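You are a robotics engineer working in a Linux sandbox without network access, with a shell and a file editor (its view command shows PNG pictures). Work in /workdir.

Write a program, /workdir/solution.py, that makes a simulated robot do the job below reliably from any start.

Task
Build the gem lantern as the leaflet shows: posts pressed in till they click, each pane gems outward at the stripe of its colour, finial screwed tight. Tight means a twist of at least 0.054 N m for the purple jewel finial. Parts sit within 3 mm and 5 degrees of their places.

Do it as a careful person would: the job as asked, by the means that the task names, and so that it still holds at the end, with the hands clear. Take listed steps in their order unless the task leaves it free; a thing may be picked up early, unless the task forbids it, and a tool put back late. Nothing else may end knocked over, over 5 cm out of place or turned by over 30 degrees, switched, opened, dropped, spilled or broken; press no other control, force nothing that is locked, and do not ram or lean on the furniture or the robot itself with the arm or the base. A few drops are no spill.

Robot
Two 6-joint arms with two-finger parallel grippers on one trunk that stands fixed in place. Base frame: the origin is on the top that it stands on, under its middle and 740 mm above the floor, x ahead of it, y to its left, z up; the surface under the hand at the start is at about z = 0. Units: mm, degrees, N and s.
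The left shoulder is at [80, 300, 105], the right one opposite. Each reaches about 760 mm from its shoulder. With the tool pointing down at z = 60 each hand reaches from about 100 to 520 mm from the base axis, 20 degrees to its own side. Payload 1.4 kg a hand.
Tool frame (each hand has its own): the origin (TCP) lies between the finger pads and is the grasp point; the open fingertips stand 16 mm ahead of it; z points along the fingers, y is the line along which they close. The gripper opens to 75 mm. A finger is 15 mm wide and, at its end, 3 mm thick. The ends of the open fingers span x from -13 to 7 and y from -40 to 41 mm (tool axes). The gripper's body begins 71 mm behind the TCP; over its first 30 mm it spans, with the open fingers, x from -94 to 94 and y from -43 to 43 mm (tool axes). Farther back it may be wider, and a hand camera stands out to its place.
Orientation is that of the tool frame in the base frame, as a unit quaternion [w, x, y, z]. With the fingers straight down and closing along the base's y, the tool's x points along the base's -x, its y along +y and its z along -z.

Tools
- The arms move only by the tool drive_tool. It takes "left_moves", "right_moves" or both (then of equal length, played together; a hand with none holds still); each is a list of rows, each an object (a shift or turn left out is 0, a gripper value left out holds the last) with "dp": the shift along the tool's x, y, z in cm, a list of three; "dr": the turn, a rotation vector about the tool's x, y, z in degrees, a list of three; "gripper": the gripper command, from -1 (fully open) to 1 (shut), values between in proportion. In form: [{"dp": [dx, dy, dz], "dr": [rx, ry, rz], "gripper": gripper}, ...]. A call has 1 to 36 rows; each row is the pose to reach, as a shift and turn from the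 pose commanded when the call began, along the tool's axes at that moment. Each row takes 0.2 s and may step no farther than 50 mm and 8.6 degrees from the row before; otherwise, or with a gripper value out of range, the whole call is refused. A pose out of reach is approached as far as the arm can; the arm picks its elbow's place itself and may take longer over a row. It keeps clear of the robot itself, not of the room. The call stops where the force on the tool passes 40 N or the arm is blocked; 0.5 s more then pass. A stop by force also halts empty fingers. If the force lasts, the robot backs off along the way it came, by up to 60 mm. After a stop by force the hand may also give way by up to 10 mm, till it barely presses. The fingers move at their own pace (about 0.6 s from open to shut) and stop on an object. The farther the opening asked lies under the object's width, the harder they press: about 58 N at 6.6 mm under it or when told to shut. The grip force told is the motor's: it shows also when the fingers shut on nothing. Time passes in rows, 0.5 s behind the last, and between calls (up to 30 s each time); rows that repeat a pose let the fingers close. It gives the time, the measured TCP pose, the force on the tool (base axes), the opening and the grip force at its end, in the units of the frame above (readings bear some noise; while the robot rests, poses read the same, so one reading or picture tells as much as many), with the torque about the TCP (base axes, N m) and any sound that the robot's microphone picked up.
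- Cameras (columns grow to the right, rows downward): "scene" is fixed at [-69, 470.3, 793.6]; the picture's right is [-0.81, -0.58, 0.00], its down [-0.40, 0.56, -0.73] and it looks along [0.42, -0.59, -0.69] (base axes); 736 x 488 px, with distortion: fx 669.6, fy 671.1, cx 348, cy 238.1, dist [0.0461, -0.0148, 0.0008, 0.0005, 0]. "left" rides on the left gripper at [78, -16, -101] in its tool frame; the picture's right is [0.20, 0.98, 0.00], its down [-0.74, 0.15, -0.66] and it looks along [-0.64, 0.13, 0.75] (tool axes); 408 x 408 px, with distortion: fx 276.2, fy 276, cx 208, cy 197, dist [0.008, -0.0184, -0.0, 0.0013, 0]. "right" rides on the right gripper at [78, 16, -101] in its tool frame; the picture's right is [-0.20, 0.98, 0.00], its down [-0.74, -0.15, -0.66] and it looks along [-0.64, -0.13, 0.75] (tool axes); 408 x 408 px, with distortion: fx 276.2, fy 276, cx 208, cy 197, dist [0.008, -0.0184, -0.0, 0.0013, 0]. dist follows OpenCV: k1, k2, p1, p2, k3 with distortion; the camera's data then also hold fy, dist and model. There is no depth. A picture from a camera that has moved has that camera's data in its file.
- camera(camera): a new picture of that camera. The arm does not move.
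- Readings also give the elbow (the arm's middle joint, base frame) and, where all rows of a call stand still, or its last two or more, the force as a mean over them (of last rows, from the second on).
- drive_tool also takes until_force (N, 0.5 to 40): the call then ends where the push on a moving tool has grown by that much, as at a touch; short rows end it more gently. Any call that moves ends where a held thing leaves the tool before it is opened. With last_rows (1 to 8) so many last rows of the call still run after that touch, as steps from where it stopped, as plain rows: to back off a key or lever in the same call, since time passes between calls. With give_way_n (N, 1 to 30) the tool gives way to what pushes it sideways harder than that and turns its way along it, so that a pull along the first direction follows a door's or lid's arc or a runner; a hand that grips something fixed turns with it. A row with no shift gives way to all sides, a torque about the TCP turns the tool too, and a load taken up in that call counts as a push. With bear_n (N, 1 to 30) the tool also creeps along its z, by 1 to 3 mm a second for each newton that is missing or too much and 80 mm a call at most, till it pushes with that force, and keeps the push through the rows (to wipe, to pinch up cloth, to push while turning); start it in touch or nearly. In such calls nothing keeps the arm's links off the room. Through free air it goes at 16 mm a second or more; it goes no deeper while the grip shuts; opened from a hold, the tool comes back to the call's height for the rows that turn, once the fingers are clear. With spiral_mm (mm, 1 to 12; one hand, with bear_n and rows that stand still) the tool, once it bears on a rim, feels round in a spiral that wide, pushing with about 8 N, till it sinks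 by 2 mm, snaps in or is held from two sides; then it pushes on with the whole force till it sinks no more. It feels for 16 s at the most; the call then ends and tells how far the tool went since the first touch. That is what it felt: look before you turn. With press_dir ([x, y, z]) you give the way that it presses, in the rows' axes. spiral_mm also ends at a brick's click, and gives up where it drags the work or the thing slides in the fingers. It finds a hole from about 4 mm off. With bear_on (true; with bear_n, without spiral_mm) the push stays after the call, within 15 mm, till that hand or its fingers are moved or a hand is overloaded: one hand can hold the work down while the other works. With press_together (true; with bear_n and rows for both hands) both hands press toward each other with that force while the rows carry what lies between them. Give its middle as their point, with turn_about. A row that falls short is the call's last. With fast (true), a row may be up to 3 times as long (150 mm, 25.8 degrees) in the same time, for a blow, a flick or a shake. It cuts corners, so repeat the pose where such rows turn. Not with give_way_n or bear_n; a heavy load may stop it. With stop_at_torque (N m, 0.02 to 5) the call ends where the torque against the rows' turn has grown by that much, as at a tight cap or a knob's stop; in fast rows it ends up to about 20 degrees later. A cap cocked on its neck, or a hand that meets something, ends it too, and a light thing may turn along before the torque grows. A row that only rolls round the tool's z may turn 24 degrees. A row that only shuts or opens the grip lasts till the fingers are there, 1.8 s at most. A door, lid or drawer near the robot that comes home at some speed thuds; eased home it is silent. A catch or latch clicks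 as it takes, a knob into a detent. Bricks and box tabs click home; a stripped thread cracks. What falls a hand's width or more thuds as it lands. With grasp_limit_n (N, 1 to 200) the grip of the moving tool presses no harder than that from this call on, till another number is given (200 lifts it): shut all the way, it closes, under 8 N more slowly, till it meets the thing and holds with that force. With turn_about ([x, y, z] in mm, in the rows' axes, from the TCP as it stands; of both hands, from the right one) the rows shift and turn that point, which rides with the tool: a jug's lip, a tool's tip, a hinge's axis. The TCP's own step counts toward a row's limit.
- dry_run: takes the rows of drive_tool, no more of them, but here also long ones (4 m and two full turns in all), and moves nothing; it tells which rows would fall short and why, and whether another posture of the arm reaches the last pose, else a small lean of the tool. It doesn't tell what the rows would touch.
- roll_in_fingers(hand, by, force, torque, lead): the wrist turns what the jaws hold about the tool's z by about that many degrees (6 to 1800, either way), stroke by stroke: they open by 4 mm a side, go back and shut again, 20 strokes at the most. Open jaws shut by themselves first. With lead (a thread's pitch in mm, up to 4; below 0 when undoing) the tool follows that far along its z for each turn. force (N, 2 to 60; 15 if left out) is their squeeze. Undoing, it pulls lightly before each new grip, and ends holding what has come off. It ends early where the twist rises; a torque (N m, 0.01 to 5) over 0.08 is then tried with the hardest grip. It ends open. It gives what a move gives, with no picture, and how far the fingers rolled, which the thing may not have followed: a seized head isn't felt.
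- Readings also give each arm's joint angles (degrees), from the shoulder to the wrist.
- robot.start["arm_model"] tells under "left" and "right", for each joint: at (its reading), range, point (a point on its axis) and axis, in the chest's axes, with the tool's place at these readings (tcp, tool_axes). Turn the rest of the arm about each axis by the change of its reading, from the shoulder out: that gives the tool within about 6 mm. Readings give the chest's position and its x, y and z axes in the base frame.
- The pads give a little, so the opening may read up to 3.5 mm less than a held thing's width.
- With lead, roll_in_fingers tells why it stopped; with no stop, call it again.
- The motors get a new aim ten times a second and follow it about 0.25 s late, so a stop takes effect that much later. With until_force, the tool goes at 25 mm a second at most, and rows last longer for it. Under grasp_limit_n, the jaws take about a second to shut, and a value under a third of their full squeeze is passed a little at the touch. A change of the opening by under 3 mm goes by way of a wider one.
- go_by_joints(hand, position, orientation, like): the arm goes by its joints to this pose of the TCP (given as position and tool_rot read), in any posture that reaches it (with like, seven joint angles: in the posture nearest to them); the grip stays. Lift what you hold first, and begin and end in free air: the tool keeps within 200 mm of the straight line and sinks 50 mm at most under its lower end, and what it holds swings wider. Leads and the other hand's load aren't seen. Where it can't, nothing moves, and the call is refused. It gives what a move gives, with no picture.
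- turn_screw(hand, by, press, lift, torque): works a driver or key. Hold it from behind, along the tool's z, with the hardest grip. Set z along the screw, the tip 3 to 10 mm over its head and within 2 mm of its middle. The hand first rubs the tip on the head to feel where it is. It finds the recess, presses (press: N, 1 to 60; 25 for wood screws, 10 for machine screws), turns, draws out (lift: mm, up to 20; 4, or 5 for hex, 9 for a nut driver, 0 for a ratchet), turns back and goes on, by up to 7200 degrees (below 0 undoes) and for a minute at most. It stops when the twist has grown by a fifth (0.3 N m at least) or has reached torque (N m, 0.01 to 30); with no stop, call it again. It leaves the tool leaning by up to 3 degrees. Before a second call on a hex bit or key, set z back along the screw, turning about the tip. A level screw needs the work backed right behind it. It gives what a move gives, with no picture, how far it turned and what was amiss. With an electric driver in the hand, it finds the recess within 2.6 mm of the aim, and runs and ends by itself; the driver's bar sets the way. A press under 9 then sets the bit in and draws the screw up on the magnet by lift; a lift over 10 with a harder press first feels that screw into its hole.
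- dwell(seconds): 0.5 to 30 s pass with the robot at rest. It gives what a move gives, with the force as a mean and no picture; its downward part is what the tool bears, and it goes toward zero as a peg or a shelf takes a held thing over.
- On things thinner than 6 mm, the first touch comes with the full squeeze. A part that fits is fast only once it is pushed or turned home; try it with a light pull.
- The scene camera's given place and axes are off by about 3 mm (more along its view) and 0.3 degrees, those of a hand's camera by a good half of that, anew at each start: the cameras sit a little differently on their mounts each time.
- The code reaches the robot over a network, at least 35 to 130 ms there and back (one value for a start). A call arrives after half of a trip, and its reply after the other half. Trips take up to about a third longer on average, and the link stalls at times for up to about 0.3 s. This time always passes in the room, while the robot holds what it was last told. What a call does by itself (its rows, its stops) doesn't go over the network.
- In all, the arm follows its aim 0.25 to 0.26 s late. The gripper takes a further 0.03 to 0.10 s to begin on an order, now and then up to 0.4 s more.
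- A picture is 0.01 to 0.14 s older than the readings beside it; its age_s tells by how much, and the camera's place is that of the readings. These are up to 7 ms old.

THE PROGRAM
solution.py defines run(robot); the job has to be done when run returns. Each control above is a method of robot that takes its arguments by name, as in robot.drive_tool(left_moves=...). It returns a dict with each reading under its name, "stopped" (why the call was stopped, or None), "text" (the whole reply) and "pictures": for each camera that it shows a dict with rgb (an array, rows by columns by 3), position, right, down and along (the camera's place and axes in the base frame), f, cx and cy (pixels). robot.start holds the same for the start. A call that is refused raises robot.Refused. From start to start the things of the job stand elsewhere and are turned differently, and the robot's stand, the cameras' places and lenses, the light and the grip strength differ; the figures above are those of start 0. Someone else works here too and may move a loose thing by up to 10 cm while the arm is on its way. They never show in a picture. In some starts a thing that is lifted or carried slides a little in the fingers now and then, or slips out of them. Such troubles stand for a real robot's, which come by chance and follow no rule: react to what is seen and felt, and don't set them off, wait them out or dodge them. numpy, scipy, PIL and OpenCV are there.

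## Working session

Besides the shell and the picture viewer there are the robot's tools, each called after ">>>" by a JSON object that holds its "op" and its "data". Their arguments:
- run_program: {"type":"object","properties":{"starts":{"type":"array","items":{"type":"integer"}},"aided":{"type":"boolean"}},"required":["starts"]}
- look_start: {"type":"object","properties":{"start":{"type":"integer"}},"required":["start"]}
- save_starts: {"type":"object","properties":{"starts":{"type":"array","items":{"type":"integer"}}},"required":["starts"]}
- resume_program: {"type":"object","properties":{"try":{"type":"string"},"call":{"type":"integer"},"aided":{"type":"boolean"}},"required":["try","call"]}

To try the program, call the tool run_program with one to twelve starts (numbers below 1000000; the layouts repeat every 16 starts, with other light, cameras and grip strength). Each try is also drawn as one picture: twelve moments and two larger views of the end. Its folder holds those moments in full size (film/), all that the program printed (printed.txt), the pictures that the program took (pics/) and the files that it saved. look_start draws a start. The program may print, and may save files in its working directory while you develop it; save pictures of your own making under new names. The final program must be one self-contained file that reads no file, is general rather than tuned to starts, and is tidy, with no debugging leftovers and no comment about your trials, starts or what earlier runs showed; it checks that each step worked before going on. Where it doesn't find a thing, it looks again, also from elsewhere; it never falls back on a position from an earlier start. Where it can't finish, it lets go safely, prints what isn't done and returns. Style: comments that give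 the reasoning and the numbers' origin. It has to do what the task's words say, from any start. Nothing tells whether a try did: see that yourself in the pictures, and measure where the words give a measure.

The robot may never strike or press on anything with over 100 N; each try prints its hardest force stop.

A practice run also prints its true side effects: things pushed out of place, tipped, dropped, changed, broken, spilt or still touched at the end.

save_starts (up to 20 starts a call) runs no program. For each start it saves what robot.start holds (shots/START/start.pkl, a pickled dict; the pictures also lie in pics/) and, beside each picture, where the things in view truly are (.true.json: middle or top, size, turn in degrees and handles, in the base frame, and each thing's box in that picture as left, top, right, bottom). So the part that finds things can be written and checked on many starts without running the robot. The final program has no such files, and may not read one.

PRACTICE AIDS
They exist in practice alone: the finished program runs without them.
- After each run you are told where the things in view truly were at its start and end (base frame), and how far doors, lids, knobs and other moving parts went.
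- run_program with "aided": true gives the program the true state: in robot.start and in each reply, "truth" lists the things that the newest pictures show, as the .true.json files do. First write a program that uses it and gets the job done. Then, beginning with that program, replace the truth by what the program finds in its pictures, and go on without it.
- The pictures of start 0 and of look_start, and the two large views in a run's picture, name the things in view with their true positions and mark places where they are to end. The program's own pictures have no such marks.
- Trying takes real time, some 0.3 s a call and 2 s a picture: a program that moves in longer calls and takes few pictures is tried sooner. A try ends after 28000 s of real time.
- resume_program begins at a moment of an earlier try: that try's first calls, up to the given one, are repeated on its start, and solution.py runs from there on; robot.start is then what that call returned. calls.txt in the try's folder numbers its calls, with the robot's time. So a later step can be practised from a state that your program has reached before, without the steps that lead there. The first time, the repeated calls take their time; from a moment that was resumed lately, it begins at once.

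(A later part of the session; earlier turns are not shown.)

```bash
cd /workdir && cat dev/lg.sh dev/tr.sh dev/harness.py; cat src/60_arm.py
```

```text
#!/bin/bash
# lg.sh RUN from to [grep -v pattern]
awk -v a=$2 -v b=$3 '/^[0-9]+ /{n=$1} n>=a&&n<=b' /workdir/runs/$1/out.txt | grep -vE "${4:-^CK}" | sed -E 's/ dcam \[[^]]*\]//; s/ sd\[[^]]*\]//; s/ +/ /g; s/\[ /[/g' | cut -c1-${W:-190}
#!/bin/bash
# tr.sh RUN 'pattern' k lines : log from the k-th match on
n=$(grep -n "$2" ../runs/$1/out.txt | cut -d: -f1 | sed -n $3p)
sed -n "$n,\$p" ../runs/$1/out.txt | grep -vE "^CK|board 0|board 1|${5:-  plinth|settle}" | awk '/own \[/{if(o++)next} !/own \[/{o=0} 1' | sed -E 's/ dcam \[[^]]*\]//; s/ sd\[[^]]*\]//; s/ +/ /g; s/\[ /[/g; s/ tz [^ ]* w/ w/; s/seat_pane>//; s/ t[0-9]+ / /' | cut -c1-130 | sed -n $4p
"""development wrapper: logs calls, pictures and beliefs"""
import glob,pickle,sys,os,time,types,traceback,json
import numpy as np
def load():
    src=''.join(open(f).read() for f in sorted(glob.glob('/workdir/frozen/*.py')))
    fn=os.path.abspath('all.py') if '/runs/' in os.getcwd() else '/workdir/tmp/all.py'
    open(fn,'w').write(src)
    m=types.ModuleType('sol');sys.modules['sol']=m;exec(compile(src,fn,'exec'),m.__dict__);return m
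S=load()
np.set_printoptions(precision=1,suppress=True,linewidth=200)
def fmt(P): return '%s r%s'%(S.at(P).round(1),np.r_[np.degrees(P[:2,2]),S.yaw_of(P)].round(1))
class Rec:
    def __init__(s,robot,start=None,n0=0):
        s.r=robot;s.start=start or robot.start;s.Refused=robot.Refused;s.n=n0;s.world=None;s.truth={};s.open=None;s.file=open('rec2.pkl','wb');s.t=0
        s.note(robot.start);s.t0=time.time();pickle.dump(s.start,open('start.pkl','wb'))
    def note(s,r):
        for t in r.get('truth') or []:
            if isinstance(t,dict) and 'name' in t and 'centre' in t:
                o=s.truth.get(t['name']);s.truth[t['name']]=t
                if o and 'post' not in t['name'] and (np.abs(np.subtract(o['centre'],t['centre'])).max()>1.5 or abs(o.get('tilt',0)-t.get('tilt',0))>2):
                    O=[b for n,b in s.truth.items() if 'project board' in n][0]['centre']
                    print('   TRUE',t['name'],np.array(t['centre'])-[O[0]-35,O[1],0],t.get('yaw'),t.get('tilt'))
    def flush(s):
        if s.open is not None:
            w=s.world;d=s.open;s.open=None
            d['cam']=w.camera(S.Picture(d['camera'],d['data']));d['parts']={p.name:w.pose(p) for p in w.known()};d['belief']=belief(w);d['stand']=w.stand.copy()
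            d['data']={k:v for k,v in d['data'].items() if k!='rgb'};pickle.dump(('pic',d),s.file);s.file.flush()
    def __getattr__(s,name):
        def call(**kw):
            s.flush()
            r=getattr(s.r,name)(**kw);s.n+=1
            who='>'.join(f.name for f in traceback.extract_stack() if f.filename.endswith('all.py') and f.name not in('run','drive','snap','build','attempt','install','advance','seat'))
            pickle.dump(('log',(s.n,name,kw,{k:v for k,v in r.items() if k!='pictures'})),s.file)
            if name=='camera':
                c=kw['camera'];s.open=dict(n=s.n,camera=c,data=r['pictures'][c],truth=r.get('truth'),who=who);print(s.n,'PIC',c,who)
            else:
                h=kw.get('hand') or ('left' if 'left_moves' in kw else 'right');s.t=r['time_s']
                extra=[l for l in r['text'].split('\n') if not l.startswith(('left_','right_','chest','time_s','head','left joints','right joints'))]
                f=r.get(h+'_mean force',r[h+'_contact_force'])
                print(s.n,h[0].upper(),who,len(kw.get(h+'_moves',[])),' '.join('%s=%s'%(k,v) for k,v in kw.items() if 'moves' not in k and 'dir' not in k),'t%.0f'%r['time_s'],np.array(r[h+'_position']),'F',np.array(f),'tz %.2f'%r[h+'_ft_torque'][2],'w',r[h+'_width'],'g%.0f'%r[h+'_gripper_force'],'STOP '+r['stopped'] if r['stopped'] else '',' '.join(extra)[:300])
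            s.note(r)
            return r
        return call
def enc(v):
    if isinstance(v,S.Part): return ('part',v.name)
    if isinstance(v,S.Spot): return ('spot',[enc(x) for x in v])
    return v
def dec(w,v):
    if isinstance(v,tuple) and v and v[0]=='part': return [q for q in w.parts if q.name==v[1]][0]
    if isinstance(v,tuple) and v and v[0]=='spot': return S.Spot(*[dec(w,x) for x in v[1]])
    return v
def belief(w):
    return dict(state=w.state.copy(),spread=w.spread.astype(np.float64),stand=w.stand.copy(),mount=dict(w.mount),told=dict(w.told),joints=dict(w.joints),width=dict(w.width),
        parts=[{k:enc(v) for k,v in p.__dict__.items() if k!='shape'} for p in w.parts])
def restore(w,b):
    w.state=b['state'].copy();w.spread=b['spread'].copy();w.stand=b['stand'].copy();w.mount=dict(b['mount']);w.told=dict(b['told']);w.joints=dict(b['joints']);w.width=dict(b['width'])
    for p,d in zip(w.parts,b['parts']): p.__dict__.update({k:dec(w,v) for k,v in d.items()})
def spy(owner,name,after=None,before=None):
    f=getattr(owner,name,None)
    if f is None: return
    def g(*a,**k):
        if before: before(*a,**k)
        r=f(*a,**k)
        if after: after(r,*a,**k)
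        return r
    setattr(owner,name,g)
def instrument(rec):
    W=S.World;init=W.__init__;meas=W.measure
    def i2(self,robot): init(self,robot);rec.world=self
    def m2(self,picture,part=None,*a,**k):
        c0=self.camera(picture)
        sh=meas(self,picture,part,*a,**k)
        if sh is not None:
            print('      ',part.name if part else 'board','%.2f'%sh,(fmt(self.pose(part))+' sd%s'%np.sqrt(np.diag(self.spread)[self.slot[part]]) if part else ''),'dcam',S.at(self.camera(picture))-S.at(c0),'own %s'%self.state[self.slot[part]] if part and part.hand else '')
        return sh
    W.__init__=i2;W.measure=m2
    spy(S,'plan',lambda r,w,p,g:print('PLAN',p.name,[(m.hand,round(float(m.cost),1),round(180-S.tilt_of(m.grasp))) for m in r]))
    spy(S,'misfit',lambda r,w,p,g:r<3 and print('SEATED',p.name,r<=1,round(r,2),fmt(S.inv(w.pose(g.base)@g.pose)@w.pose(p))))
    spy(S.Transfer,'lift_off',lambda r,T:print('     LIFT_OFF',r))
    spy(S.Transfer,'strain',lambda r,T,h:print('     strain at %.1f: %.1f slack %.1f'%(h,r,T.slack),S.at(S.inv(T.goal())@T.world.pose(T.part))))
    spy(S.Transfer,'on_stud',lambda r,T:print('     ON_STUD',r))
    spy(S.Scout,'examine',lambda r,s,p,P:print('EXAMINED',p.name,r,fmt(P),fmt(s.world.pose(p)) if r else ''))
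    spy(S,'fits_at',lambda r,v,p,x:print('     fits',p.name,x,[(round(float(f.merit),1),round(f.share,2),round(S.tilt_of(f.pose))) for f in r[:3]]))
    spy(S.Builder,'advance',before=lambda B,p,g:checkpoint(rec,str(rec.n),B.arms))
    spy(S.Screw,'__init__',before=lambda s,w,arms:checkpoint(rec,str(rec.n),arms))
    spy(S.Scout,'get_bearings',lambda r,s:checkpoint(rec,str(rec.n),s.arms))
def session(robot,body,start=None,n0=0):
    out=sys.stdout;sys.stdout=open('out.txt','w',1)
    def p2(*a): print('!',*a);print(rec.n,*a,file=out)
    S.print=p2
    rec=Rec(robot,start,n0);instrument(rec);c0=time.process_time()
    try: body(rec)
    except Exception: traceback.print_exc(file=sys.stdout);print(traceback.format_exc()[-400:],file=out)
    rec.flush();rec.file.close()
    print('calls',rec.n,'real %.0f'%(time.time()-rec.t0),'cpu %.0f'%(time.process_time()-c0),file=out)
    sys.stdout=out
def true_pose(rec,part):
    O=[t for n,t in rec.truth.items() if 'project board' in n][0]['centre']
    t=[t for n,t in rec.truth.items() if part.name in n]
    if t: return S.shift(np.array(t[0]['centre'])-[O[0]-35,O[1],0])@S.yawed(t[0]['yaw'])@S.shift(0,0,-t[0]['size'][2]/2)
def checkpoint(rec,name,arms):
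    rec.flush();os.makedirs('ck',exist_ok=True);pickle.dump(dict(n=rec.n,belief=belief(rec.world),aims={h:a.aim for h,a in arms.items()},truth=rec.truth),open(f'ck/{name}.pkl','wb'));print('CK',name)
def resumed(robot,run,n,body=None):
    d=glob.glob('/workdir/runs/'+run)[0];c=pickle.load(open(f'{d}/ck/{n}.pkl','rb'))
    def b(rec):
        rec.truth={**c['truth'],**rec.truth}
        B=S.Builder(rec);restore(B.world,c['belief'])
        for h,a in B.arms.items(): a.aim=c['aims'][h]
        if body: return body(rec,B)
        S.Builder=lambda robot:B;S.run(rec)
    session(robot,b,pickle.load(open(d+'/start.pkl','rb')),c['n'])
def with_drops(names,seed=0):
    """test aid: opens the gripper once on the way for each of these parts"""
    todo=set(names);follow=S.Arm.follow
    def f(arm,path,width=None):
        p=arm.load()
        if p and p.name in todo:
            todo.discard(p.name);rng=np.random.default_rng([seed,len(todo),int(abs(arm.world.state).sum()*1000)])
            t=rng.uniform(0.05,1);k=max(int(len(path)*t),3);follow(arm,path[:k]);print('! TESTDROP',p.name,round(t,2),fmt(arm.world.pose(p)))
            arm.grip(S.GRIPS[p.kind].width+14);arm.grip(0,rows=6)
        return follow(arm,path,width)
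    S.Arm.follow=f
def with_shove(rec,when,way,off=4):
    """test aid: the left hand pushes the plinth away behind the program's back"""
    B1=S.Builder(rec);w1=B1.world;q0=dict(w1.joints);B1.scout.get_bearings()
    def sync(src,dst):
        dst.world.hear(src.world.reply)
        for a in dst.arms.values(): a.relax()
    def shove():
        a=B1.arms['left'];back=w1.joints['left'].copy();d=S.unit(np.r_[way,0]);n=np.cross(S.UP,d)
        p0=-d*84+n*off+[0,0,26];p1=p0+d*(14+S.norm(way));to=p0-S.at(w1.links('left')[0]);yaw=np.degrees(np.arctan2(to[1],to[0]))
        P=lambda p:S.hold(p,yaw,12)
        a.travel(P(p0+[0,0,45]),10);a.line(P(p0),10);a.line(P(p1),5,touching=True);a.relax();a.line(P(p1-8*d+[0,0,60]),10)
        w1.forget(w1.plinth);a.travel(back,75);print('! TESTSHOVE',when,way)
    if when=='early': shove()
    for h,a in B1.arms.items(): a.travel(S.TUCKED);a.follow(S.joint_path([w1.joints[h],S.raised(q0[h],20),q0[h]])[0],75)
    rec.flush();B2=S.Builder(rec);todo=[1]
    def once(*a,**k):
        if todo: todo.pop();sync(B2,B1);shove();sync(B1,B2)
    spy(S.Scout,'find_board',lambda r,s,p:sync(B1,B2) if B2.world.reply is rec.start else 0)
    if when=='calibrate': spy(S.Scout,'calibrate',before=once)
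    if when=='carry': spy(S.Transfer,'hover',before=once)
    S.Builder=lambda robot:B2;S.run(rec)
# ---------------------------------------------------------------- moving an arm

class Stuck(Exception):
    """A step could not be done."""


class Lost(Exception):
    """A part is not where it was believed to be."""

    def __init__(self, part):
        super().__init__(f"lost the {part.name}")
        self.part = part


# N m per degree, from pressing a fingertip on the plinth: a stiff shoulder and a soft wrist.
JOINT_STIFFNESS = np.radians([400, 400, 400, 10, 10, 10])
MM_PER_DEGREE = np.array([7, 7, 6, 4, 3, 2.5])  # roughly how far each joint moves the hand


def eased(count):
    """Fractions of the way for `count` rows that start and end slowly."""
    return (1 - np.cos(np.linspace(0, np.pi, count + 1)[1:])) / 2


def joint_path(corners):
    """Joint angles through some corners, about 9 mm of the hand's way apart, and that way."""
    corners = np.array(corners)
    run = np.r_[0, np.cumsum(norm(np.diff(corners, axis=0) * MM_PER_DEGREE) + 1e-6)]
    along = np.linspace(0, run[-1], int(run[-1] / 9) + 3)
    return np.stack([np.interp(along, run, column) for column in corners.T], 1), along


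def raised(joints, by):
    """A posture with the hand higher up, by about 5 mm for each unit."""
    return np.clip(joints - by * np.array([0, 0.8, 0.1, 0.3, 0, 0]), *(JOINT_RANGE + [3, -3]).T)


class Arm:
    """Moves one hand to true poses, by way of the errors that the world has learned."""

    def __init__(self, world, hand):
        self.world, self.hand = world, hand
        self.aim = world.told[hand]  # the commanded pose, from which rows count
        self.heard = ""

    def pose(self):
        return self.world.tool(self.hand)

    def width(self):
        return self.world.width[self.hand]

    def load(self):
        return next((part for part in self.world.parts if part.hand == self.hand), None)

    def force(self):
        reply = self.world.reply
        force = reply.get(self.hand + "_mean force", reply[self.hand + "_contact_force"])
        return self.world.stand[:3, :3] @ force

    def drive(self, aims, width=None, touching=False, **options):
        """Sends commanded poses as rows; returns why it was stopped, if it was.

        In free air the command is taken to be where the hand came to rest, so that the next move
        also makes up for what friction held back. While touching, the two differ on purpose.
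        """
        stopped = None
        for first in range(0, len(aims), 36):
            steps = inv(self.aim) @ np.array(aims[first:first + 36])
            rows = [{"dp": (at(step) / 10).tolist(), "dr": rotvec(step).tolist()} for step in steps]
            if width is not None:
                rows[0]["gripper"] = float(np.clip(1 - 2 * width / FULL_OPEN, -1, 1))
            try:
                reply = self.world.robot.drive_tool(**{self.hand + "_moves": rows}, **options)
            except self.world.robot.Refused as refusal:
                raise Stuck(f"a move was refused: {refusal}") from None
            self.world.hear(reply)
            self.heard += str(reply.get("heard", ""))
            stopped = reply["stopped"]
            self.aim = self.aim @ steps[-1]
            if stopped:
                break
        self.world.moved(self.hand, touching)
        if stopped or not touching:
            self.relax()
        if self.load() and self.width() < GRIPS[self.load().kind].width * 0.6:
            raise Lost(self.load())
        if stopped and not touching:
            raise Stuck(f"the {self.hand} hand was stopped on its way")
        return stopped

    def relax(self):
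        self.aim = self.world.told[self.hand]

    def grip(self, width, squeeze=None, touching=False, rows=3):
        options = {} if squeeze is None else {"grasp_limit_n": squeeze}
        self.drive([self.aim] * rows, width, touching, **options)

    def set_down(self):
        """Lowers the held part straight down until it touches something."""
        part = self.load()
        height = carry(self.world.pose(part), part.shape.corners)[:, 2].min()
        self.drive(self.rows_to(shift(-height * UP) @ self.aim, 5), touching=True, until_force=8)

    def aim_for(self, pose, force=(0, 0, 0), point=None):
        """The command that puts the tool at a true pose while it exerts a force at a point."""
        joints = self.world.joints_for(self.hand, pose)
        if joint_room(joints) < -1:
            raise Stuck(f"the {self.hand} hand can't reach {at(pose).round()}")
        frames = self.world.links(self.hand, joints)
        point = at(pose) if point is None else point
        mirror = -SIDE[self.hand]
        axes = ((2, mirror), (1, 1), (1, 1), (1, 1), (0, mirror), (2, mirror))
        effort = [sign * frame[:3, axis] @ np.cross(point - at(frame), force) / 1000
                  for frame, (axis, sign) in zip(frames, axes)]
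        return forward(self.hand, joints + effort / JOINT_STIFFNESS)

    def reachable(self, pose):
        """The pose, tipped outward about the fingertips as far as it takes to get that high."""
        tip = carry(pose, [0, 0, 2 * PAD])
        axis = unit(np.cross(tip - at(self.world.links(self.hand)[0]), UP))
        for angle in range(0, 40, 2):
            tipped = pivot(tip, turn(axis * angle)) @ pose
            if joint_room(self.world.joints_for(self.hand, tipped)) > 0.5:
                return tipped
        return pose

    def rows_to(self, goal, step, start=None):
        """Commands along a straight line, about `step` mm a row at the most."""
        start = self.aim if start is None else start
        way, spin = at(goal) - at(start), rotvec(goal @ inv(start))
        count = int(max(norm(way) / step, norm(spin) / 7.5) * np.pi / 2) + 1
        return [shift(way * t) @ pivot(at(start), turn(spin * t)) @ start for t in eased(count)]

    def line(self, pose, step=18.0, width=None, touching=False, **options):
        """Moves straight to a pose and rests there for two rows, for a steady picture and force."""
        rows = self.rows_to(self.aim_for(pose), step)
        return self.drive(rows + rows[-1:] * 2, width, touching, **options)

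    def settle(self, pose, point=(0, 0, 0), within=0.35):
        """Repeats a move in free air until friction leaves a point of the tool close enough."""
        for _ in range(4):
            self.line(pose)
            if norm(carry(self.pose(), point) - carry(pose, point)) < within:
                break

    def low_ways(self, start, goal):
        """Corners of ways that only lift the hand over a stretch, the lowest first."""
        stations = np.linspace(0, 1, 5)
        poses = self.world.links(self.hand, start + np.outer(stations, goal - start))[-1]
        ways = []
        for lift in (15, 30, 50, 75, 105, 140):
            corners = self.world.joints_for(
                self.hand, np.array([self.reachable(shift(UP * lift) @ pose) for pose in poses]))
            for first, last in itertools.combinations_with_replacement(range(5), 2):
                if joint_room(corners[[first, last]]).min() > 0:
                    ways.append((lift * (1 + stations[last] - stations[first]), corners[[first, last]]))
        return [corners for _, corners in sorted(ways, key=lambda way: way[0])]

    def ways(self, start, goal):
        """Corners of ever higher ways. A load goes low and level, where a fall does least harm."""
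        yield []
        if self.load():
            yield from self.low_ways(start, goal)
        for by in (5, 10, 16, 24, 34):
            yield [raised((start + goal) / 2, by)]
            yield [raised(start, by), raised(goal, by)]
        for by in (0, 12):
            yield [raised(start, by), np.r_[start[0], TUCKED[1:]], np.r_[goal[0], TUCKED[1:]],
                   raised(goal, by)]
        yield [TUCKED]

    def route(self, goal, width):
        """The first way through joint space that keeps well clear, else the best free one, else None."""
        start = self.world.joints[self.hand]
        obstacles = Obstacles(self.world, self.hand)
        part = self.load()
        outline = outline_balls(part.shape) if part else None

        def gaps(path):
            gap = obstacles.hand_gaps(path, width)
            if part:
                poses = self.world.links(self.hand, path)[-1] @ inv(self.world.grasp(part))
                gap = np.c_[gap, obstacles.gaps(poses, outline)]
            return gap

        first, last = gaps(np.array([start, goal]))
        best = -np.inf, None
        for vias in self.ways(start, goal) if last.min() > 0 else []:
            path, along = joint_path([start, *vias, goal])
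            gap = gaps(path)
            # 20 mm from each thing, unless the way has to begin or end nearer to that one.
            wanted = np.minimum(np.add.outer(along / 12, first), np.add.outer(along[::-1] / 12, last))
            spare = (gap - np.minimum(wanted - 2, 20)).min()
            if spare > best[0] and (gap >= np.minimum(np.minimum(first, last) - 4, 3)).all():
                best = spare, path
            if spare >= 0:
                break
        return best[1]

    def travel(self, goal, width=None):
        """Goes through free air to a true pose or to joint angles."""
        if np.ndim(goal) == 2:
            goal = inverse(self.hand, self.aim_for(goal))
        path = self.route(goal, max(self.width(), width or 0))
        if path is None:
            raise Stuck(f"the {self.hand} hand finds no clear way")
        self.follow(path, width)

    def follow(self, path, width=None):
        """Plays a way through joint space as rows that speed up and slow down gently."""
        poses = forward(self.hand, path)
        steps = inv(poses[:-1]) @ poses[1:]
        rows = np.r_[0, np.cumsum(np.max([norm(at(steps)) / 32, norm(rotvec(steps)) / 7,
                                          np.abs(np.diff(path, axis=0)).max(1) / 10], 0) + 1e-6)]
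        speeds = np.r_[0.3, 0.65, np.ones(max(int(rows[-1]) - 1, 0)), 0.7, 0.4, 0.15]
        marks = np.cumsum(speeds) / speeds.sum() * rows[-1]
        aims = list(forward(self.hand, np.stack([np.interp(marks, rows, c) for c in path.T], 1)))
        self.drive(aims + aims[-1:] * 2, width)

    def park(self, heading=ASIDE):
        joints = parked(self.world, self.hand, heading)
        if np.abs(self.world.joints[self.hand] - joints).max() > 3:
            self.travel(joints)
```

```bash
cd /workdir && W=160 dev/lg.sh 037_start134 305 345 "^CK|board 0|board 1|  plinth" | head -90; cat dev/ck.py
```

```text
305 PIC left put_back>hover>watch>look
 finial 0.87 [-17.6 -391. 27.7] r[0.7 -2.1 21.9] own [0.2 0. -0.7 -0.4 0.7 -0.1]
 finial 0.88 [-17.8 -390.6 27.9] r[0.7 -2.3 22. ] own [0.4 -0.1 -1.1 -0.5 0.8 -0.1]
 finial 0.86 [-17.8 -390.7 27.9] r[0.7 -2.4 21.9] own [0.3 -0.1 -1.1 -0.5 0.9 -0. ]
 finial 0.88 [-17.7 -390.9 27.8] r[0.8 -2.3 22. ] own [0.3 -0. -0.7 -0.5 0.8 -0.1]
 finial 0.80 [-16. -394.1 25.5] r[1. -3.6 21.4] own [-2. 0.3 3.4 -0.4 2.2 0.4]
 finial 0.21 [-16.5 -394.5 18.7] r[0.8 -1.4 21.6] own [2.6 0. 8.6 0. 0. 0. ]
 finial 0.24 [-16.2 -395.3 15.8] r[0.8 -1.4 21.6] own [3.5 0. 11.5 0. 0. 0. ]
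306 PIC scene put_back>hover>look
 roof 0.86 [0.1 -0.2 125.3] r[-0. 0.1 90.6] 
 roof 0.85 [-0. -0.7 125.1] r[0.4 0.8 90.9] 
307 L put_back>approach>line 5 t560 [241.5 -242.1 48.5] F [1.4 -3.6 0.1] tz 0.03 w 25.0 g15 
 TRUE purple jewel finial [-18. -393. 31.] -46.0 1
308 PIC left put_back>approach>watch>look
 finial 0.78 [-18.2 -392.7 15.5] r[0.4 -0.9 21.3] own [0.3 -0.1 -0.8 -0.5 0.2 -0.2]
 finial 0.79 [-17.4 -394.4 15.3] r[-0.3 0.3 21.5] own [-0.4 -0.1 0.2 -0.8 -1.2 -0.2]
 finial 0.81 [-17.6 -394.1 15.3] r[-0.1 0. 21.2] own [-0.4 -0. -0. -0.6 -0.9 -0. ]
 finial 0.77 [-18.1 -392.9 15.6] r[0.1 -0. 21.3] own [0.5 -0.1 -0.9 -0.5 -0.8 -0.1]
 finial 0.44 [-17.6 -394.3 9.7] r[0.6 -1.4 21.2] own [2. 0. 5. -0.4 0.7 -0.1]
 finial 0.26 [-17.3 -395.1 6.8] r[0.6 -1.4 21.2] own [2.9 0. 7.9 -0.4 0.7 -0.1]
 finial 0.31 [-17. -395.9 3.9] r[0.6 -1.4 21.2] own [3.8 0. 10.8 -0.4 0.7 -0.1]
309 L put_back>approach>align>settle>line 3 t562 [242.6 -244.6 48.7] F [-1.4 3.4 -0.6] tz 0.05 w 25.0 g16 
 TRUE purple jewel finial [-17. -396. 32.] -46.0 1
310 L put_back>approach>align>settle>line 3 t563 [242.2 -243.3 46.4] F [-0.5 2.1 -0.3] tz -0.01 w 25.0 g16 
 TRUE purple jewel finial [-18. -394. 29.] -46.0 0
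311 L put_back>land>lower>line 3 t564 [241.2 -242.5 43.3] F [0.3 -0.6 -0.1] tz 0.00 w 25.0 g16 
 TRUE purple jewel finial [-17. -393. 26.] -46.0 0
 strain at 2.0: -2.0 slack 0.0 [-0.4 0.9 0.1]
312 L put_back>land>lower>line 4 t566 [240.9 -242.7 42.5] F [1. -2.7 2. ] tz -0.01 w 25.0 g17 
 strain at 0.0: 0.0 slack 0.0 [-0.8 0.7 -0.7]
313 L put_back>land>lower>line 4 t567 [241.4 -244. 42.2] F [1.2 -3.2 3.9] tz -0.01 w 25.0 g16 
 strain at -2.0: 2.3 slack 0.0 [-0.7 -0.8 -0.9]
314 L put_back>land>lower>line 4 t569 [241.7 -245.1 41.8] F [0.8 -1.8 4.9] tz -0.01 w 25.0 g16 
 TRUE purple jewel finial [-16. -396. 25.] -46.0 1
 strain at -4.0: 4.3 slack 0.0 [-0.8 -2.1 -1.2]
315 L put_back>release>grip 3 t570 [242.2 -245.2 42. ] F [0.2 -1.2 0.6] tz 0.03 w 41.9 g0 
316 L put_back>release>line 7 t572 [242.3 -243.1 69.3] F [-1.2 3. -0.8] tz 0.01 w 41.9 g0 
317 PIC left put_back>release>sight>look
 finial 0.84 [-17. -394.8 10. ] r[0.6 -1.7 20.4] 
 finial 0.84 [-16.8 -395.3 9.7] r[0.6 -1.7 20.5] 
! The left hand finds no clear way
318 PIC scene check_loose_parts>check_plinth>look
 roof 0.85 [0. -0.3 125.3] r[-0. 0.1 90.7] 
 roof 0.87 [-0.2 -0.7 125.2] r[0.4 0.8 90.9] 
PLAN finial [('right', 2.8, 45)]
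! The left hand finds no clear way
319 PIC scene check_loose_parts>check_plinth>look
 roof 0.86 [-0. -0.4 125.3] r[0. 0.2 90.7] 
 roof 0.88 [-0.2 -0.8 125.2] r[0.4 0.8 90.9] 
PLAN finial [('left', 3.4, 40)]
320 L pick>travel>follow 8 t578 [243.3 -245.6 69.3] F [0. 0.1 -0.3] tz 0.00 w 41.9 g0 
321 PIC left pick>sight>look
 finial 0.89 [-17. -394.8 10.1] r[0.6 -1.9 20.8] 
 finial 0.88 [-16.7 -395.2 9.8] r[0.4 -2.2 22.7] 
322 L pick>line 3 t579 [244. -247.1 71.8] F [1. -2.2 0. ] tz -0.04 w 41.9 g0 
323 L pick>line 7 until_force=12 t582 [243.1 -247.2 43. ] F [0.3 -0.9 0.2] tz 0.00 w 41.9 g0 
324 PIC left pick>sight>look
 finial 0.85 [-16.9 -394.8 10. ] r[0.5 -2. 20.8] 
 finial 0.87 [-17. -395.7 9.6] r[-0.1 -2.1 20.6] 
325 L pick>settle>line 3 t583 [242.8 -247.9 43. ] F [-0.8 2.4 -0.1] tz 0.02 w 41.9 g0 
326 L pick>settle>line 3 t584 [243.2 -247.6 41.3] F [0.2 -0.9 0.8] tz 0.01 w 41.9 g0 
327 L pick>grip 6 grasp_limit_n=20 t587 [243.3 -248.3 41.3] F [-0.1 0.4 0. ] tz 0.03 w 24.9 g18 
328 L lift>bring 10 t590 [244.5 -247.9 67.6] F [-0.2 0. -1.1] tz 0.01 w 24.9 g17 
 TRUE purple jewel finial [-16. -396. 51.] -45.0 0
329 L seat_finial>hover>travel>follow 20 t596 [264.3 148.8 224.8] F [1.2 -0.3 1.2] tz 0.03 w 24.9 g18 
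 TRUE purple jewel finial [3. -3. 217.] -36.0 2
330 PIC left seat_finial>hover>watch>look
 roof 0.91 [-0.1 -0.3 125.3] r[-0. 0.1 90.6] 
 roof 0.92 [-0.4 -0.2 125.2] r[0. 0. 90.5] 
 finial 0.87 [2.8 -1.6 201.8] r[0.7 -0. 30.7] own [0.7 -0.1 0.2 0.1 0.6 -0. ]
 finial 0.88 [2.8 -1.4 201.8] r[0.8 -0.2 30.5] own [0.8 -0.1 0.2 0.2 0.9 0. ]
 finial 0.86 [2.8 -1.4 201.8] r[0.8 -0.2 30.6] own [0.7 -0.1 0.1 0.1 0.8 0. ]
 finial 0.85 [2.8 -1.6 201.8] r[0.7 -0.2 30.5] own [0.8 -0.1 0.4 0.1 0.8 0.1]
 finial 0.77 [5.1 -6.6 199.3] r[0.3 -0.7 30.2] own [-1.9 0.5 5.7 0. 1.2 0.6]
 finial 0.35 [3.9 -5.3 194.1] r[0.4 0.6 30.7] own [3.1 0. 8.4 0. 0. 0. ]
 finial 0.26 [4.2 -6.3 191.3] r[0.4 0.6 30.7] own [4.2 0. 11.3 0. 0. 0. ]
331 PIC scene seat_finial>hover>look
 roof 0.87 [-0.1 -0.3 125.3] r[-0. 0.1 90.6] 
 roof 0.81 [-0.2 -0.2 125. ] r[1.2 1. 90.9] 
332 L seat_finial>hover>travel>follow 15 t601 [258. 148.6 225.7] F [0.4 -0.4 1.1] tz 0.04 w 24.9 g18 
 TRUE purple jewel finial [-2. 0. 216.] 24.0 2
333 PIC left seat_finial>hover>watch>look
 roof 0.85 [0. -0.2 125.3] r[0. 0.1 90.7] 
 roof 0.85 [0.3 0.3 125.4] r[0.1 0.1 90.9] 
 finial 0.86 [-2.7 0.1 200.5] r[0.3 -0.3 90.3] own [1. -0.1 0.1 0.1 0.6 0.1]
 finial 0.85 [-2.8 0.2 200.6] r[0.2 -0.2 90.3] own [1.1 -0.2 -0.1 0.1 0.5 0.1]
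 finial 0.87 [-2.5 0.1 200.5] r[0.6 -0.3 90.3] own [0.8 -0.1 0.3 0.1 0.9 0.1]
 finial 0.86 [-2.9 0.2 200.6] r[0.1 -0.2 90.3] own [1.1 -0.1 -0.2 0.1 0.4 0.1]
 finial 0.33 [-0.5 -0.4 195. ] r[0.4 -0.2 90.4] own [2.9 -0.1 5.8 0.1 0.7 -0. ]
 finial 0.16 [0.5 -0.6 192.1] r[0.4 -0.2 90.4] own [3.9 -0.1 8.6 0.1 0.7 -0. ]
"""true seat errors (relative to the plinth as it stood in the same picture), from the last truth record of each part"""
from lib import *
import re
for d in sorted(glob.glob('/workdir/runs/'+sys.argv[1])):
    R=load_run(d.split('/')[-1]);last={};pl=None
    for p in R['pics']:
        T=[t for t in p['truth'] or [] if isinstance(t,dict) and 'centre' in t and 'yaw' in t]
        pl=next((t for t in T if 'plinth' in t['name']),pl)
        for t in T if pl else []:
            P=shift(pl['centre'][:2],0)@yawed(pl['yaw']+90);c=carry(inv(P),t['centre']);n=t['name']
            if 'post' in n:
                if norm(c[:2])>80: continue
                n='post%d%d'%(c[0]>0,c[1]>0)
            last[n]=(c,t['yaw']-pl['yaw']-90,t.get('tilt',0))
    o=[]
    for n,(c,y,tl) in last.items():
        if 'post' in n: g=[np.sign(c[0])*45,np.sign(c[1])*45,77];dy=wrap(y,90)
        elif 'pane' in n: a=STRIPE_YAW[n.split()[0]];g=carry(yawed(a),[45.8,0,82]);dy=wrap(y-a-90)
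        elif 'candle' in n: g=[0,0,53.5];dy=0
        elif 'roof' in n: g=[0,0,156];dy=wrap(y,90)
        elif 'finial' in n: g=[0,0,195];dy=0
        else: continue
        o.append((round(float(norm(c-g)),1),abs(dy),tl,n))
    print(d[-11:],len(o),'worst shift',max(o)[::3],'yaw',max(x[1] for x in o),'tilt',max(x[2] for x in o))
```

View /workdir/runs/037_start134/film.png

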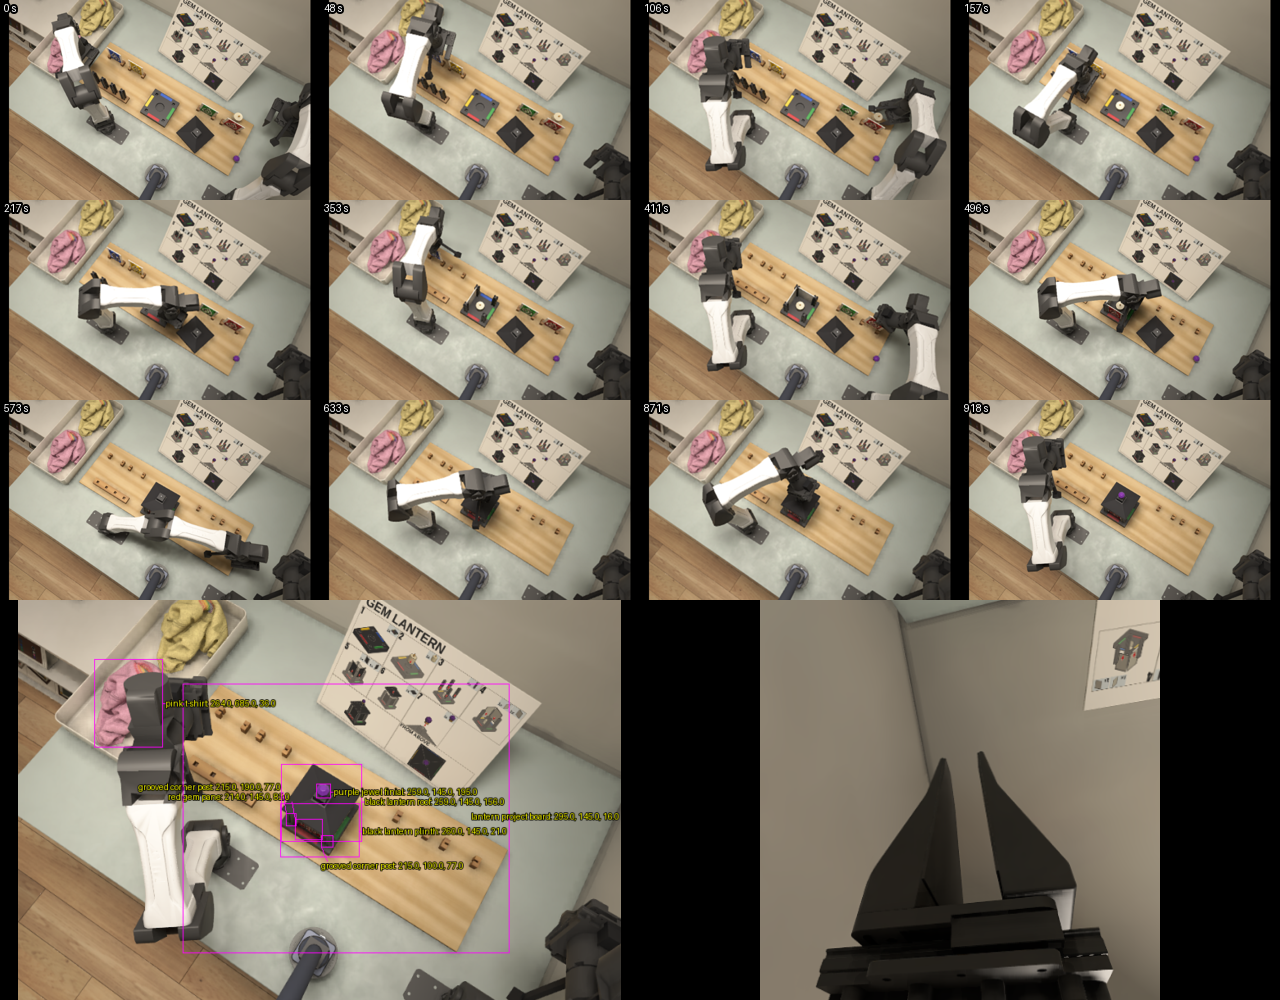

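```bash
cd /workdir && cat src/50_room.py dev/lib.py; ls runs/037_start134/ck
```

```text
# ---------------------------------------------------------------- keeping clear

FULL_OPEN = 75.0
TUCKED = np.array([0.0, -40, 95, 70, 90, 0])  # hand high and drawn back
LOOKOUT = np.array([25.0, -10, 95, 85, 90, 0])  # hand 200 mm high, its camera on the table's middle
ASIDE = -30.0  # heading of an arm that is out of the way
PAD = 8.0  # the pads bear this far ahead of the TCP, halfway to the fingertips


def hold(point, yaw, pitch):
    """Tool poses with the pads at a point: yawed, and leaning forward from straight down."""
    return shift(point) @ yawed(yaw) @ about(1, 180.0 - np.asarray(pitch)) @ shift(0, 0, -PAD)


def parked(world, hand, heading=ASIDE):
    """Joint angles of the tucked arm, swung as far toward a heading as the side wall allows."""
    for angle in np.linspace(heading, 0, 7):
        joints = np.r_[angle, TUCKED[1:]]
        if min(at(frame)[1] for frame in world.links(hand, joints)) > WALL_Y + 115:
            break
    return joints


def hand_balls(hand, width):
    """The gripper, wrist and camera as rows of x, y, z and radius in the tool's frame."""
    corners = finger_corners(1)[1::4]
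    balls = []
    for z in (16, 10, 3, -5, -14, -23, -32, -42, -52, -62, -71):
        back, thick = (np.interp(-z, -corners[:, 2], corners[:, k]) for k in (0, 1))
        xs = np.linspace(back, 7, int((7 - back) / 9) + 2)
        outline = [(x, thick) for x in xs] + [(x, y) for x in (back, 7) for y in (0, thick / 2)]
        balls += [(x, side * (width / 2 + y), z, 0) for x, y in outline for side in (-1, 1)]
    # The body's rear edge gets 6 mm extra: it swings that far when a held part sits 3 degrees askew.
    balls += [(x, y, -80, 14 + 6 * (x < -80)) for x in np.linspace(-84, -3, 5) for y in (-32, -11, 11, 32)]
    balls += [(-44, 0, z, r) for z, r in ((-110, 40), (-140, 34), (-170, 40))]
    balls += [(x, -SIDE[hand] * (x + 44) / 8, -112, 8) for x in range(-10, 75, 12)]
    balls += [(86, -SIDE[hand] * 18, -111, 21)]
    return np.array(balls, float)


def outline_balls(shape):
    """A held part as points along its edges."""
    points = np.vstack([shape.corners, shape.point[::4]])
    points = np.unique(points.round(), axis=0)
    points = points[np.unique((points / 5).round(), axis=0, return_index=True)[1]]
    return np.c_[points, np.zeros(len(points))]


POST_BOX = block((-9, 9), (-9, 9), (0, POST_HEIGHT), "black")
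ARM_BASE = lathe(8, [(48, -105), (48, 40)], "robot")
KEEP_OUT = lathe(16, [(90, -105), (90, -10), (48, 40)], "robot")  # the controller's margin round it
# Household things stand beyond the board's left end; the arms stay above them.
ROOM = [block((-170, 380), (430, 680), (0, 110), "room"),
        block((-900, 900), (WALL_Y - 500, WALL_Y), (0, 1500), "room"),
        block((WALL_X, WALL_X + 500), (-900, 1500), (0, 1500), "room")]
ELBOW_BALLS = np.array([[0, 0, 0, 50.0], [-55, 0, 14, 45]])
WRIST_BALLS = np.array([[0, 0, 0, 45.0], [-35, 0, WRIST_LINK, 42],
                        *([-72, y, WRIST_LINK + z, 16] for y in (-20, 20) for z in (-20, 20))])


class Obstacles:
    """What one hand must not touch, as the world is believed to be now."""

    def __init__(self, world, hand, ignore=(), other_parked=False):
        self.world, self.hand = world, hand
        solids = [(solid, np.eye(4)) for solid in BOARD.solids + ROOM]
        solids += [(solid, world.stand) for solid in STAND.solids]
        solids += [(ARM_BASE, world.links(side)[0]) for side in HANDS]
        for part in world.known():
            if part not in ignore and (part.base or part).hand != hand:
                own = {"post": [POST_BOX], "plinth": PLINTH.solids[:1]}.get(part.kind, part.shape.solids)
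                solids += [(solid, world.pose(part)) for solid in own]
        for part in world.parts:
            if part.hint:  # a lost part may have come to rest anywhere round there, also on top of things
                corners = carry(world.pose(part.hint.base) @ part.hint.pose, part.shape.corners)
                spans = np.c_[corners.min(0) - 50, corners.max(0) + [50, 50, 20]]
                solids.append((block(*spans, "room"), np.eye(4)))
        frames = world.links(OTHER[hand], parked(world, OTHER[hand]) if other_parked else None)
        for shape, pose in [*zip(LINK_MASKS[1:], frames[1:]), (WRIST_MASK, frames[-1]),
                            (PALM_MASK, frames[-1]), (PALM_MASK, frames[-1] @ shift(0, 0, 65))]:
            solids += [(solid, pose) for solid in shape.solids]
        self.solids = []
        for solid, pose in solids:
            corners = carry(pose, solid.corners)
            self.solids.append((solid.planes @ inv(pose), corners.min(0), corners.max(0)))

    def gaps(self, poses, balls, enough=40.0):
        """How far some balls are (up to `enough`): a row for each pose, a column for each thing."""
        points, radii = carry(poses, balls[:, :3]), balls[:, 3]
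        low, high = (points - radii[:, None]).min(1), (points + radii[:, None]).max(1)
        gaps = np.full((len(self.solids), len(poses)), enough)
        for gap, (planes, box_low, box_high) in zip(gaps, self.solids):
            gap[:] = np.maximum(box_low - high, low - box_high).max(1)
            near = gap < enough
            if near.any():
                distance = (points[near] @ planes[:, :3].T + planes[:, 3]).max(2) - radii
                gap[near] = np.maximum(gap[near], distance.min(1))
        return np.minimum(np.c_[gaps.T, low[:, 2]], enough)

    def hand_gaps(self, joints, width):
        """The same for hand and arm, at rows of joint angles.

        The hand's gaps to its own arm are added. They count threefold, being known much better.
        """
        frames = self.world.links(self.hand, joints)
        balls = hand_balls(self.hand, width)
        gaps = np.min([self.gaps(frames[-1], balls), self.gaps(frames[3], WRIST_BALLS),
                       self.gaps(frames[2], ELBOW_BALLS)], 0)
        balls = balls[balls[:, 2] > -120]
        foot, upper_arm, forearm = (carry(inv(frame) @ frames[-1], balls[:, :3]) for frame in frames[:3])
        own = [(foot @ KEEP_OUT.planes[:, :3].T + KEEP_OUT.planes[:, 3]).max(2)]
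        for local, length, girth in ((upper_arm, UPPER_ARM, 38), (forearm, FOREARM - 60, 40)):
            local[..., 2] -= np.clip(local[..., 2], 0, length)
            own.append(norm(local) - girth)
        return np.c_[gaps, 3 * (own - balls[:, 3]).min(2).T]


import glob,pickle,sys
exec(compile(''.join(open(f).read() for f in sorted(glob.glob('/workdir/src/*.py'))).replace('self.count = len(keep)','self.count = len(keep); self.kept = keep'),'/workdir/tmp/all.py','exec'))
open('/workdir/tmp/all.py','w').write(''.join(open(f).read() for f in sorted(glob.glob('/workdir/src/*.py'))))
from mont import mont,up
np.set_printoptions(precision=2,suppress=True,linewidth=170)
def overlay(pic,cam,scene,s=3,box=None,gamma=.7,bodies=None):
    im=up(pic.rgb,s,None,gamma).copy()
    for b,(sh,_) in enumerate(scene):
        if PAINTS[sh.solids[0].paint]=='robot' or (bodies is not None and b not in bodies): continue
        e=Edges(pic,cam,scene,b)
        if not e.count: continue
        e.search(5);ok=e._kernel(np.zeros(6),0.9).max(-1)>.2
        for p,o in zip(e.pixel,ok):
            cv2.circle(im,tuple(np.round(((p+.5)*s-.5)*8).astype(int).tolist()),max(6,int(2.5*s)),(0,255,255) if o else (255,0,0),-1,cv2.LINE_AA,3)
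    if box is not None:
        box=[int(max(0,b*s)) for b in box];im=im[box[1]:box[3],box[0]:box[2]]
    return im[::-1,::-1].copy() if pic.camera!='scene' else im
def fit_rel(pic,cam,scene,body,sig,movecam):
    "independent fit; moves the camera (movecam) or the body"
    sh,pose=scene[body];c=carry(pose,sh.middle)
    if movecam:
        J=np.eye(6);d=c-at(cam);J[:3,3:]=np.radians(np.cross(np.eye(3),d).T);S=J@np.diag(np.square(sig))@J.T
    else: S=np.diag(np.square(sig))*1.
    tot=np.zeros(6);sc=list(scene)
    for it in range(4):
        e=Edges(pic,cam,sc,body)
        if e.count<8: return None,0,None
        m=e.best_move(-tot,S,it==0);tot+=m
        M=shift(m[:3])@pivot(e.centre,turn(m[3:]))
        if movecam: cam=inv(M)@cam
        else: sc[body]=(sh,M@sc[body][1])
    return (cam if movecam else sc[body][1]),e.share(m),e
MOUNT0={h:np.array([[SIDE[h]*0.2034,-0.7385,-0.6428,77.6],[0.9791,SIDE[h]*0.1534,SIDE[h]*0.1335,-SIDE[h]*16.2],[0,-0.6565,0.7543,-100.6],[0,0,0,1]]) for h in HANDS}
def truth_things(s):
    import json
    T={}
    for c in ['scene','left','right']:
        for t in json.load(open(f'/workdir/shots/{s%16}/pics/000_{c}.true.json'))['things']: T[(t['name'],tuple(t.get('centre',[0])))]=t
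    return list(T.values())
def static_scene(s):
    O=[t for t in truth_things(s) if 'plinth' in t['name']][0]['centre'];B=shift(O[0],O[1],0)
    sc=[(BOARD,B)]+[(POST,B@shift(RACK_X,y,RACK_TOP)) for y in RACK_Y]
    sc+=[(pane_shape(c),B@shift(HOLDER_X,y,BOARD_TOP)@yawed(180)@about(1,2.)) for c,y in zip(('blue','yellow','green','red'),HOLDER_Y)]
    for t in truth_things(s):
        for k,sh,h in (('candle',CANDLE,57),('roof',ROOF,62),('finial',FINIAL,32)):
            if k in t['name']: sc.append((sh,shift(t['centre'])@yawed(t['yaw'])@shift(0,0,-h/2)))
    return sc
def own_mask(h,cam,w=75):
    T=cam@inv(MOUNT0[h]);return [(FINGER_MASK[s],T@shift(0,s*w/2,0)) for s in(-1,1)]+[(PALM_MASK,T)]
def edge_report(views,body,R=3.5,minn=15,filt=None):
    "views: (pic,cam,scene); prints for each model edge where the pictures put it"
    acc={}
    for p,cam,sc in views:
        b=body(sc) if callable(body) else body
        if b is None: continue
        sh,pose=sc[b];e=Edges(p,cam,sc,b)
        if not e.count: continue
        e.search(8)
        for i,k in enumerate(e.kept): acc.setdefault(sh.line[k],[]).append((e.rate[i,:3]@pose[:3,:3],e.offset[i],e.strength[i]))
    for ln in sorted(acc):
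        v=acc[ln]
        if len(v)<minn: continue
        mid=sh.point[sh.line==ln].mean(0);d=sh.along[ln]
        if filt and not filt(sh.solid[ln],mid,d): continue
        A,O,S=map(np.array,zip(*v));a=unit(np.cross(d,np.eye(3)[np.argmin(abs(d))]));b=np.cross(d,a)
        g=np.arange(-R,R+.01,.2);G=np.array([x*a+y*b for x in g for y in g])
        sc=np.array([np.log1p((S*np.exp(-.5*((O-(A@m)[:,None])/.6)**2)).max(1)/.08).mean() for m in G])-0.01*norm(G)**2
        m=G[sc.argmax()];w=np.linalg.eigvalsh(unit(A).T@unit(A)/len(A))
        print(sh.solid[ln],'mid',mid.round(1),'dir',d.round(1),'->',(mid+m).round(1),'n',len(v),'sc %.1f cond %.2f'%(sc.max(),w[1]**.5))
class FakeRobot:
    def __init__(s,start): s.start=start
class Lazy(dict):
    def __missing__(s,k):
        from PIL import Image
        return np.array(Image.open(s['file']))
def load_run(r):
    d=(glob.glob(f'/workdir/runs/{r}') or sorted(glob.glob(f'/workdir/runs/{r}*')))[0]
    if glob.glob(d+'/rec.pkl'): R=pickle.load(open(d+'/rec.pkl','rb'))
    else:
        R=dict(pics=[],log=[]);f=open(d+'/rec2.pkl','rb')
        while True:
            try: k,v=pickle.load(f)
            except Exception: break
            R['pics' if k=='pic' else 'log'].append(v)
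        files=[g for g in sorted(glob.glob(d+'/pics/*.png'),key=lambda g:int(g.split('/')[-1].split('_')[0])) if '/000_' not in g]
        for v,g in zip(R['pics'],files): v['data']=Lazy(v['data'],file=g)
    R['start']=pickle.load(open(d+'/start.pkl','rb'));R['dir']=d;return R
def dec(w,v):
    if isinstance(v,tuple) and v and v[0]=='part': return [q for q in w.parts if q.name==v[1]][0]
    if isinstance(v,tuple) and v and v[0]=='spot': return Spot(*[dec(w,x) for x in v[1]])
    return v
def world_of(R,b):
    w=World(FakeRobot(R['start']))
    w.state=b['state'].copy();w.spread=b['spread'].copy();w.stand=b['stand'].copy();w.mount=dict(b['mount']);w.told=dict(b['told']);w.joints=dict(b['joints']);w.width=dict(b['width'])
    for p,q in zip(w.parts,b['parts']): p.__dict__.update({k:dec(w,v) for k,v in q.items()})
    return w
def world_at(R,n):
    d=[d for d in R['pics'] if d['n']<=n][-1];return world_of(R,d['belief']),Picture(d['camera'],d['data'])
def world_ck(R,n): return world_of(R,pickle.load(open(R['dir']+f'/ck/{n}.pkl','rb'))['belief'])
def ideal_world(s):
    w=World(FakeRobot(pickle.load(open(f'/workdir/shots/{s}/start.pkl','rb'))));T=truth_things(s)
    O=[t for t in T if 'plinth' in t['name']][0]['centre'];w.stand=shift(-O[0],-O[1],0)
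    w.put(w.plinth,shift(0,0,33),[.1]*6)
    for p,y in zip(w.posts,RACK_Y): w.put(p,shift(RACK_X,y,RACK_TOP),[.1]*6)
    for c,y in zip(("blue", "yellow", "green", "red"), HOLDER_Y): w.put(w.panes[c],shift(HOLDER_X, y, BOARD_TOP) @ yawed(180)@about(1,2.),[.1]*6)
    t=[t for t in T if 'gem lantern leaflet' in t['name']]
    w.put(w.leaflet,w.stand@shift(t[0]['centre'][:2],0)@yawed(t[0]['yaw']+90)@shift(-96,0,0) if t else shift(215,20,0),[.1]*6)
    return w
def tune(make,par,views,sig,rounds=3,steps=(-1.2,-.6,-.25,.25,.6,1.2),fixed=()):
    "views: (pic,cam,scene) with the body first"
    def score(par):
        sh=make(**par);t=0
        for p,cam,sc in views:
            e=Edges(p,cam,[(sh,sc[0][1])]+sc[1:],0)
            if e.count: e.search(3);t+=(e.score(np.zeros(6),.6)-1.2*e.vote.sum())
        return t
    for r in range(rounds):
        sh=make(**par);shs=[]
        for p,cam,sc in views:
            sc[0]=(sh,sc[0][1]);P,s,e=fit_rel(p,cam,sc,0,sig,False);shs.append(round(s,2))
            if P is not None: sc[0]=(sh,P)
        best=score(par);print(shs,round(best))
        for k in par:
            if k in fixed: continue
            c=[(score({**par,k:par[k]+d}),par[k]+d) for d in steps]+[(best,par[k])]
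            best,par[k]=max(c)
        print({k:round(v,2) for k,v in par.items()})
    return par
119.pkl
140.pkl
162.pkl
187.pkl
213.pkl
242.pkl
25.pkl
268.pkl
294.pkl
318.pkl
319.pkl
349.pkl
43.pkl
448.pkl
69.pkl
94.pkl
```

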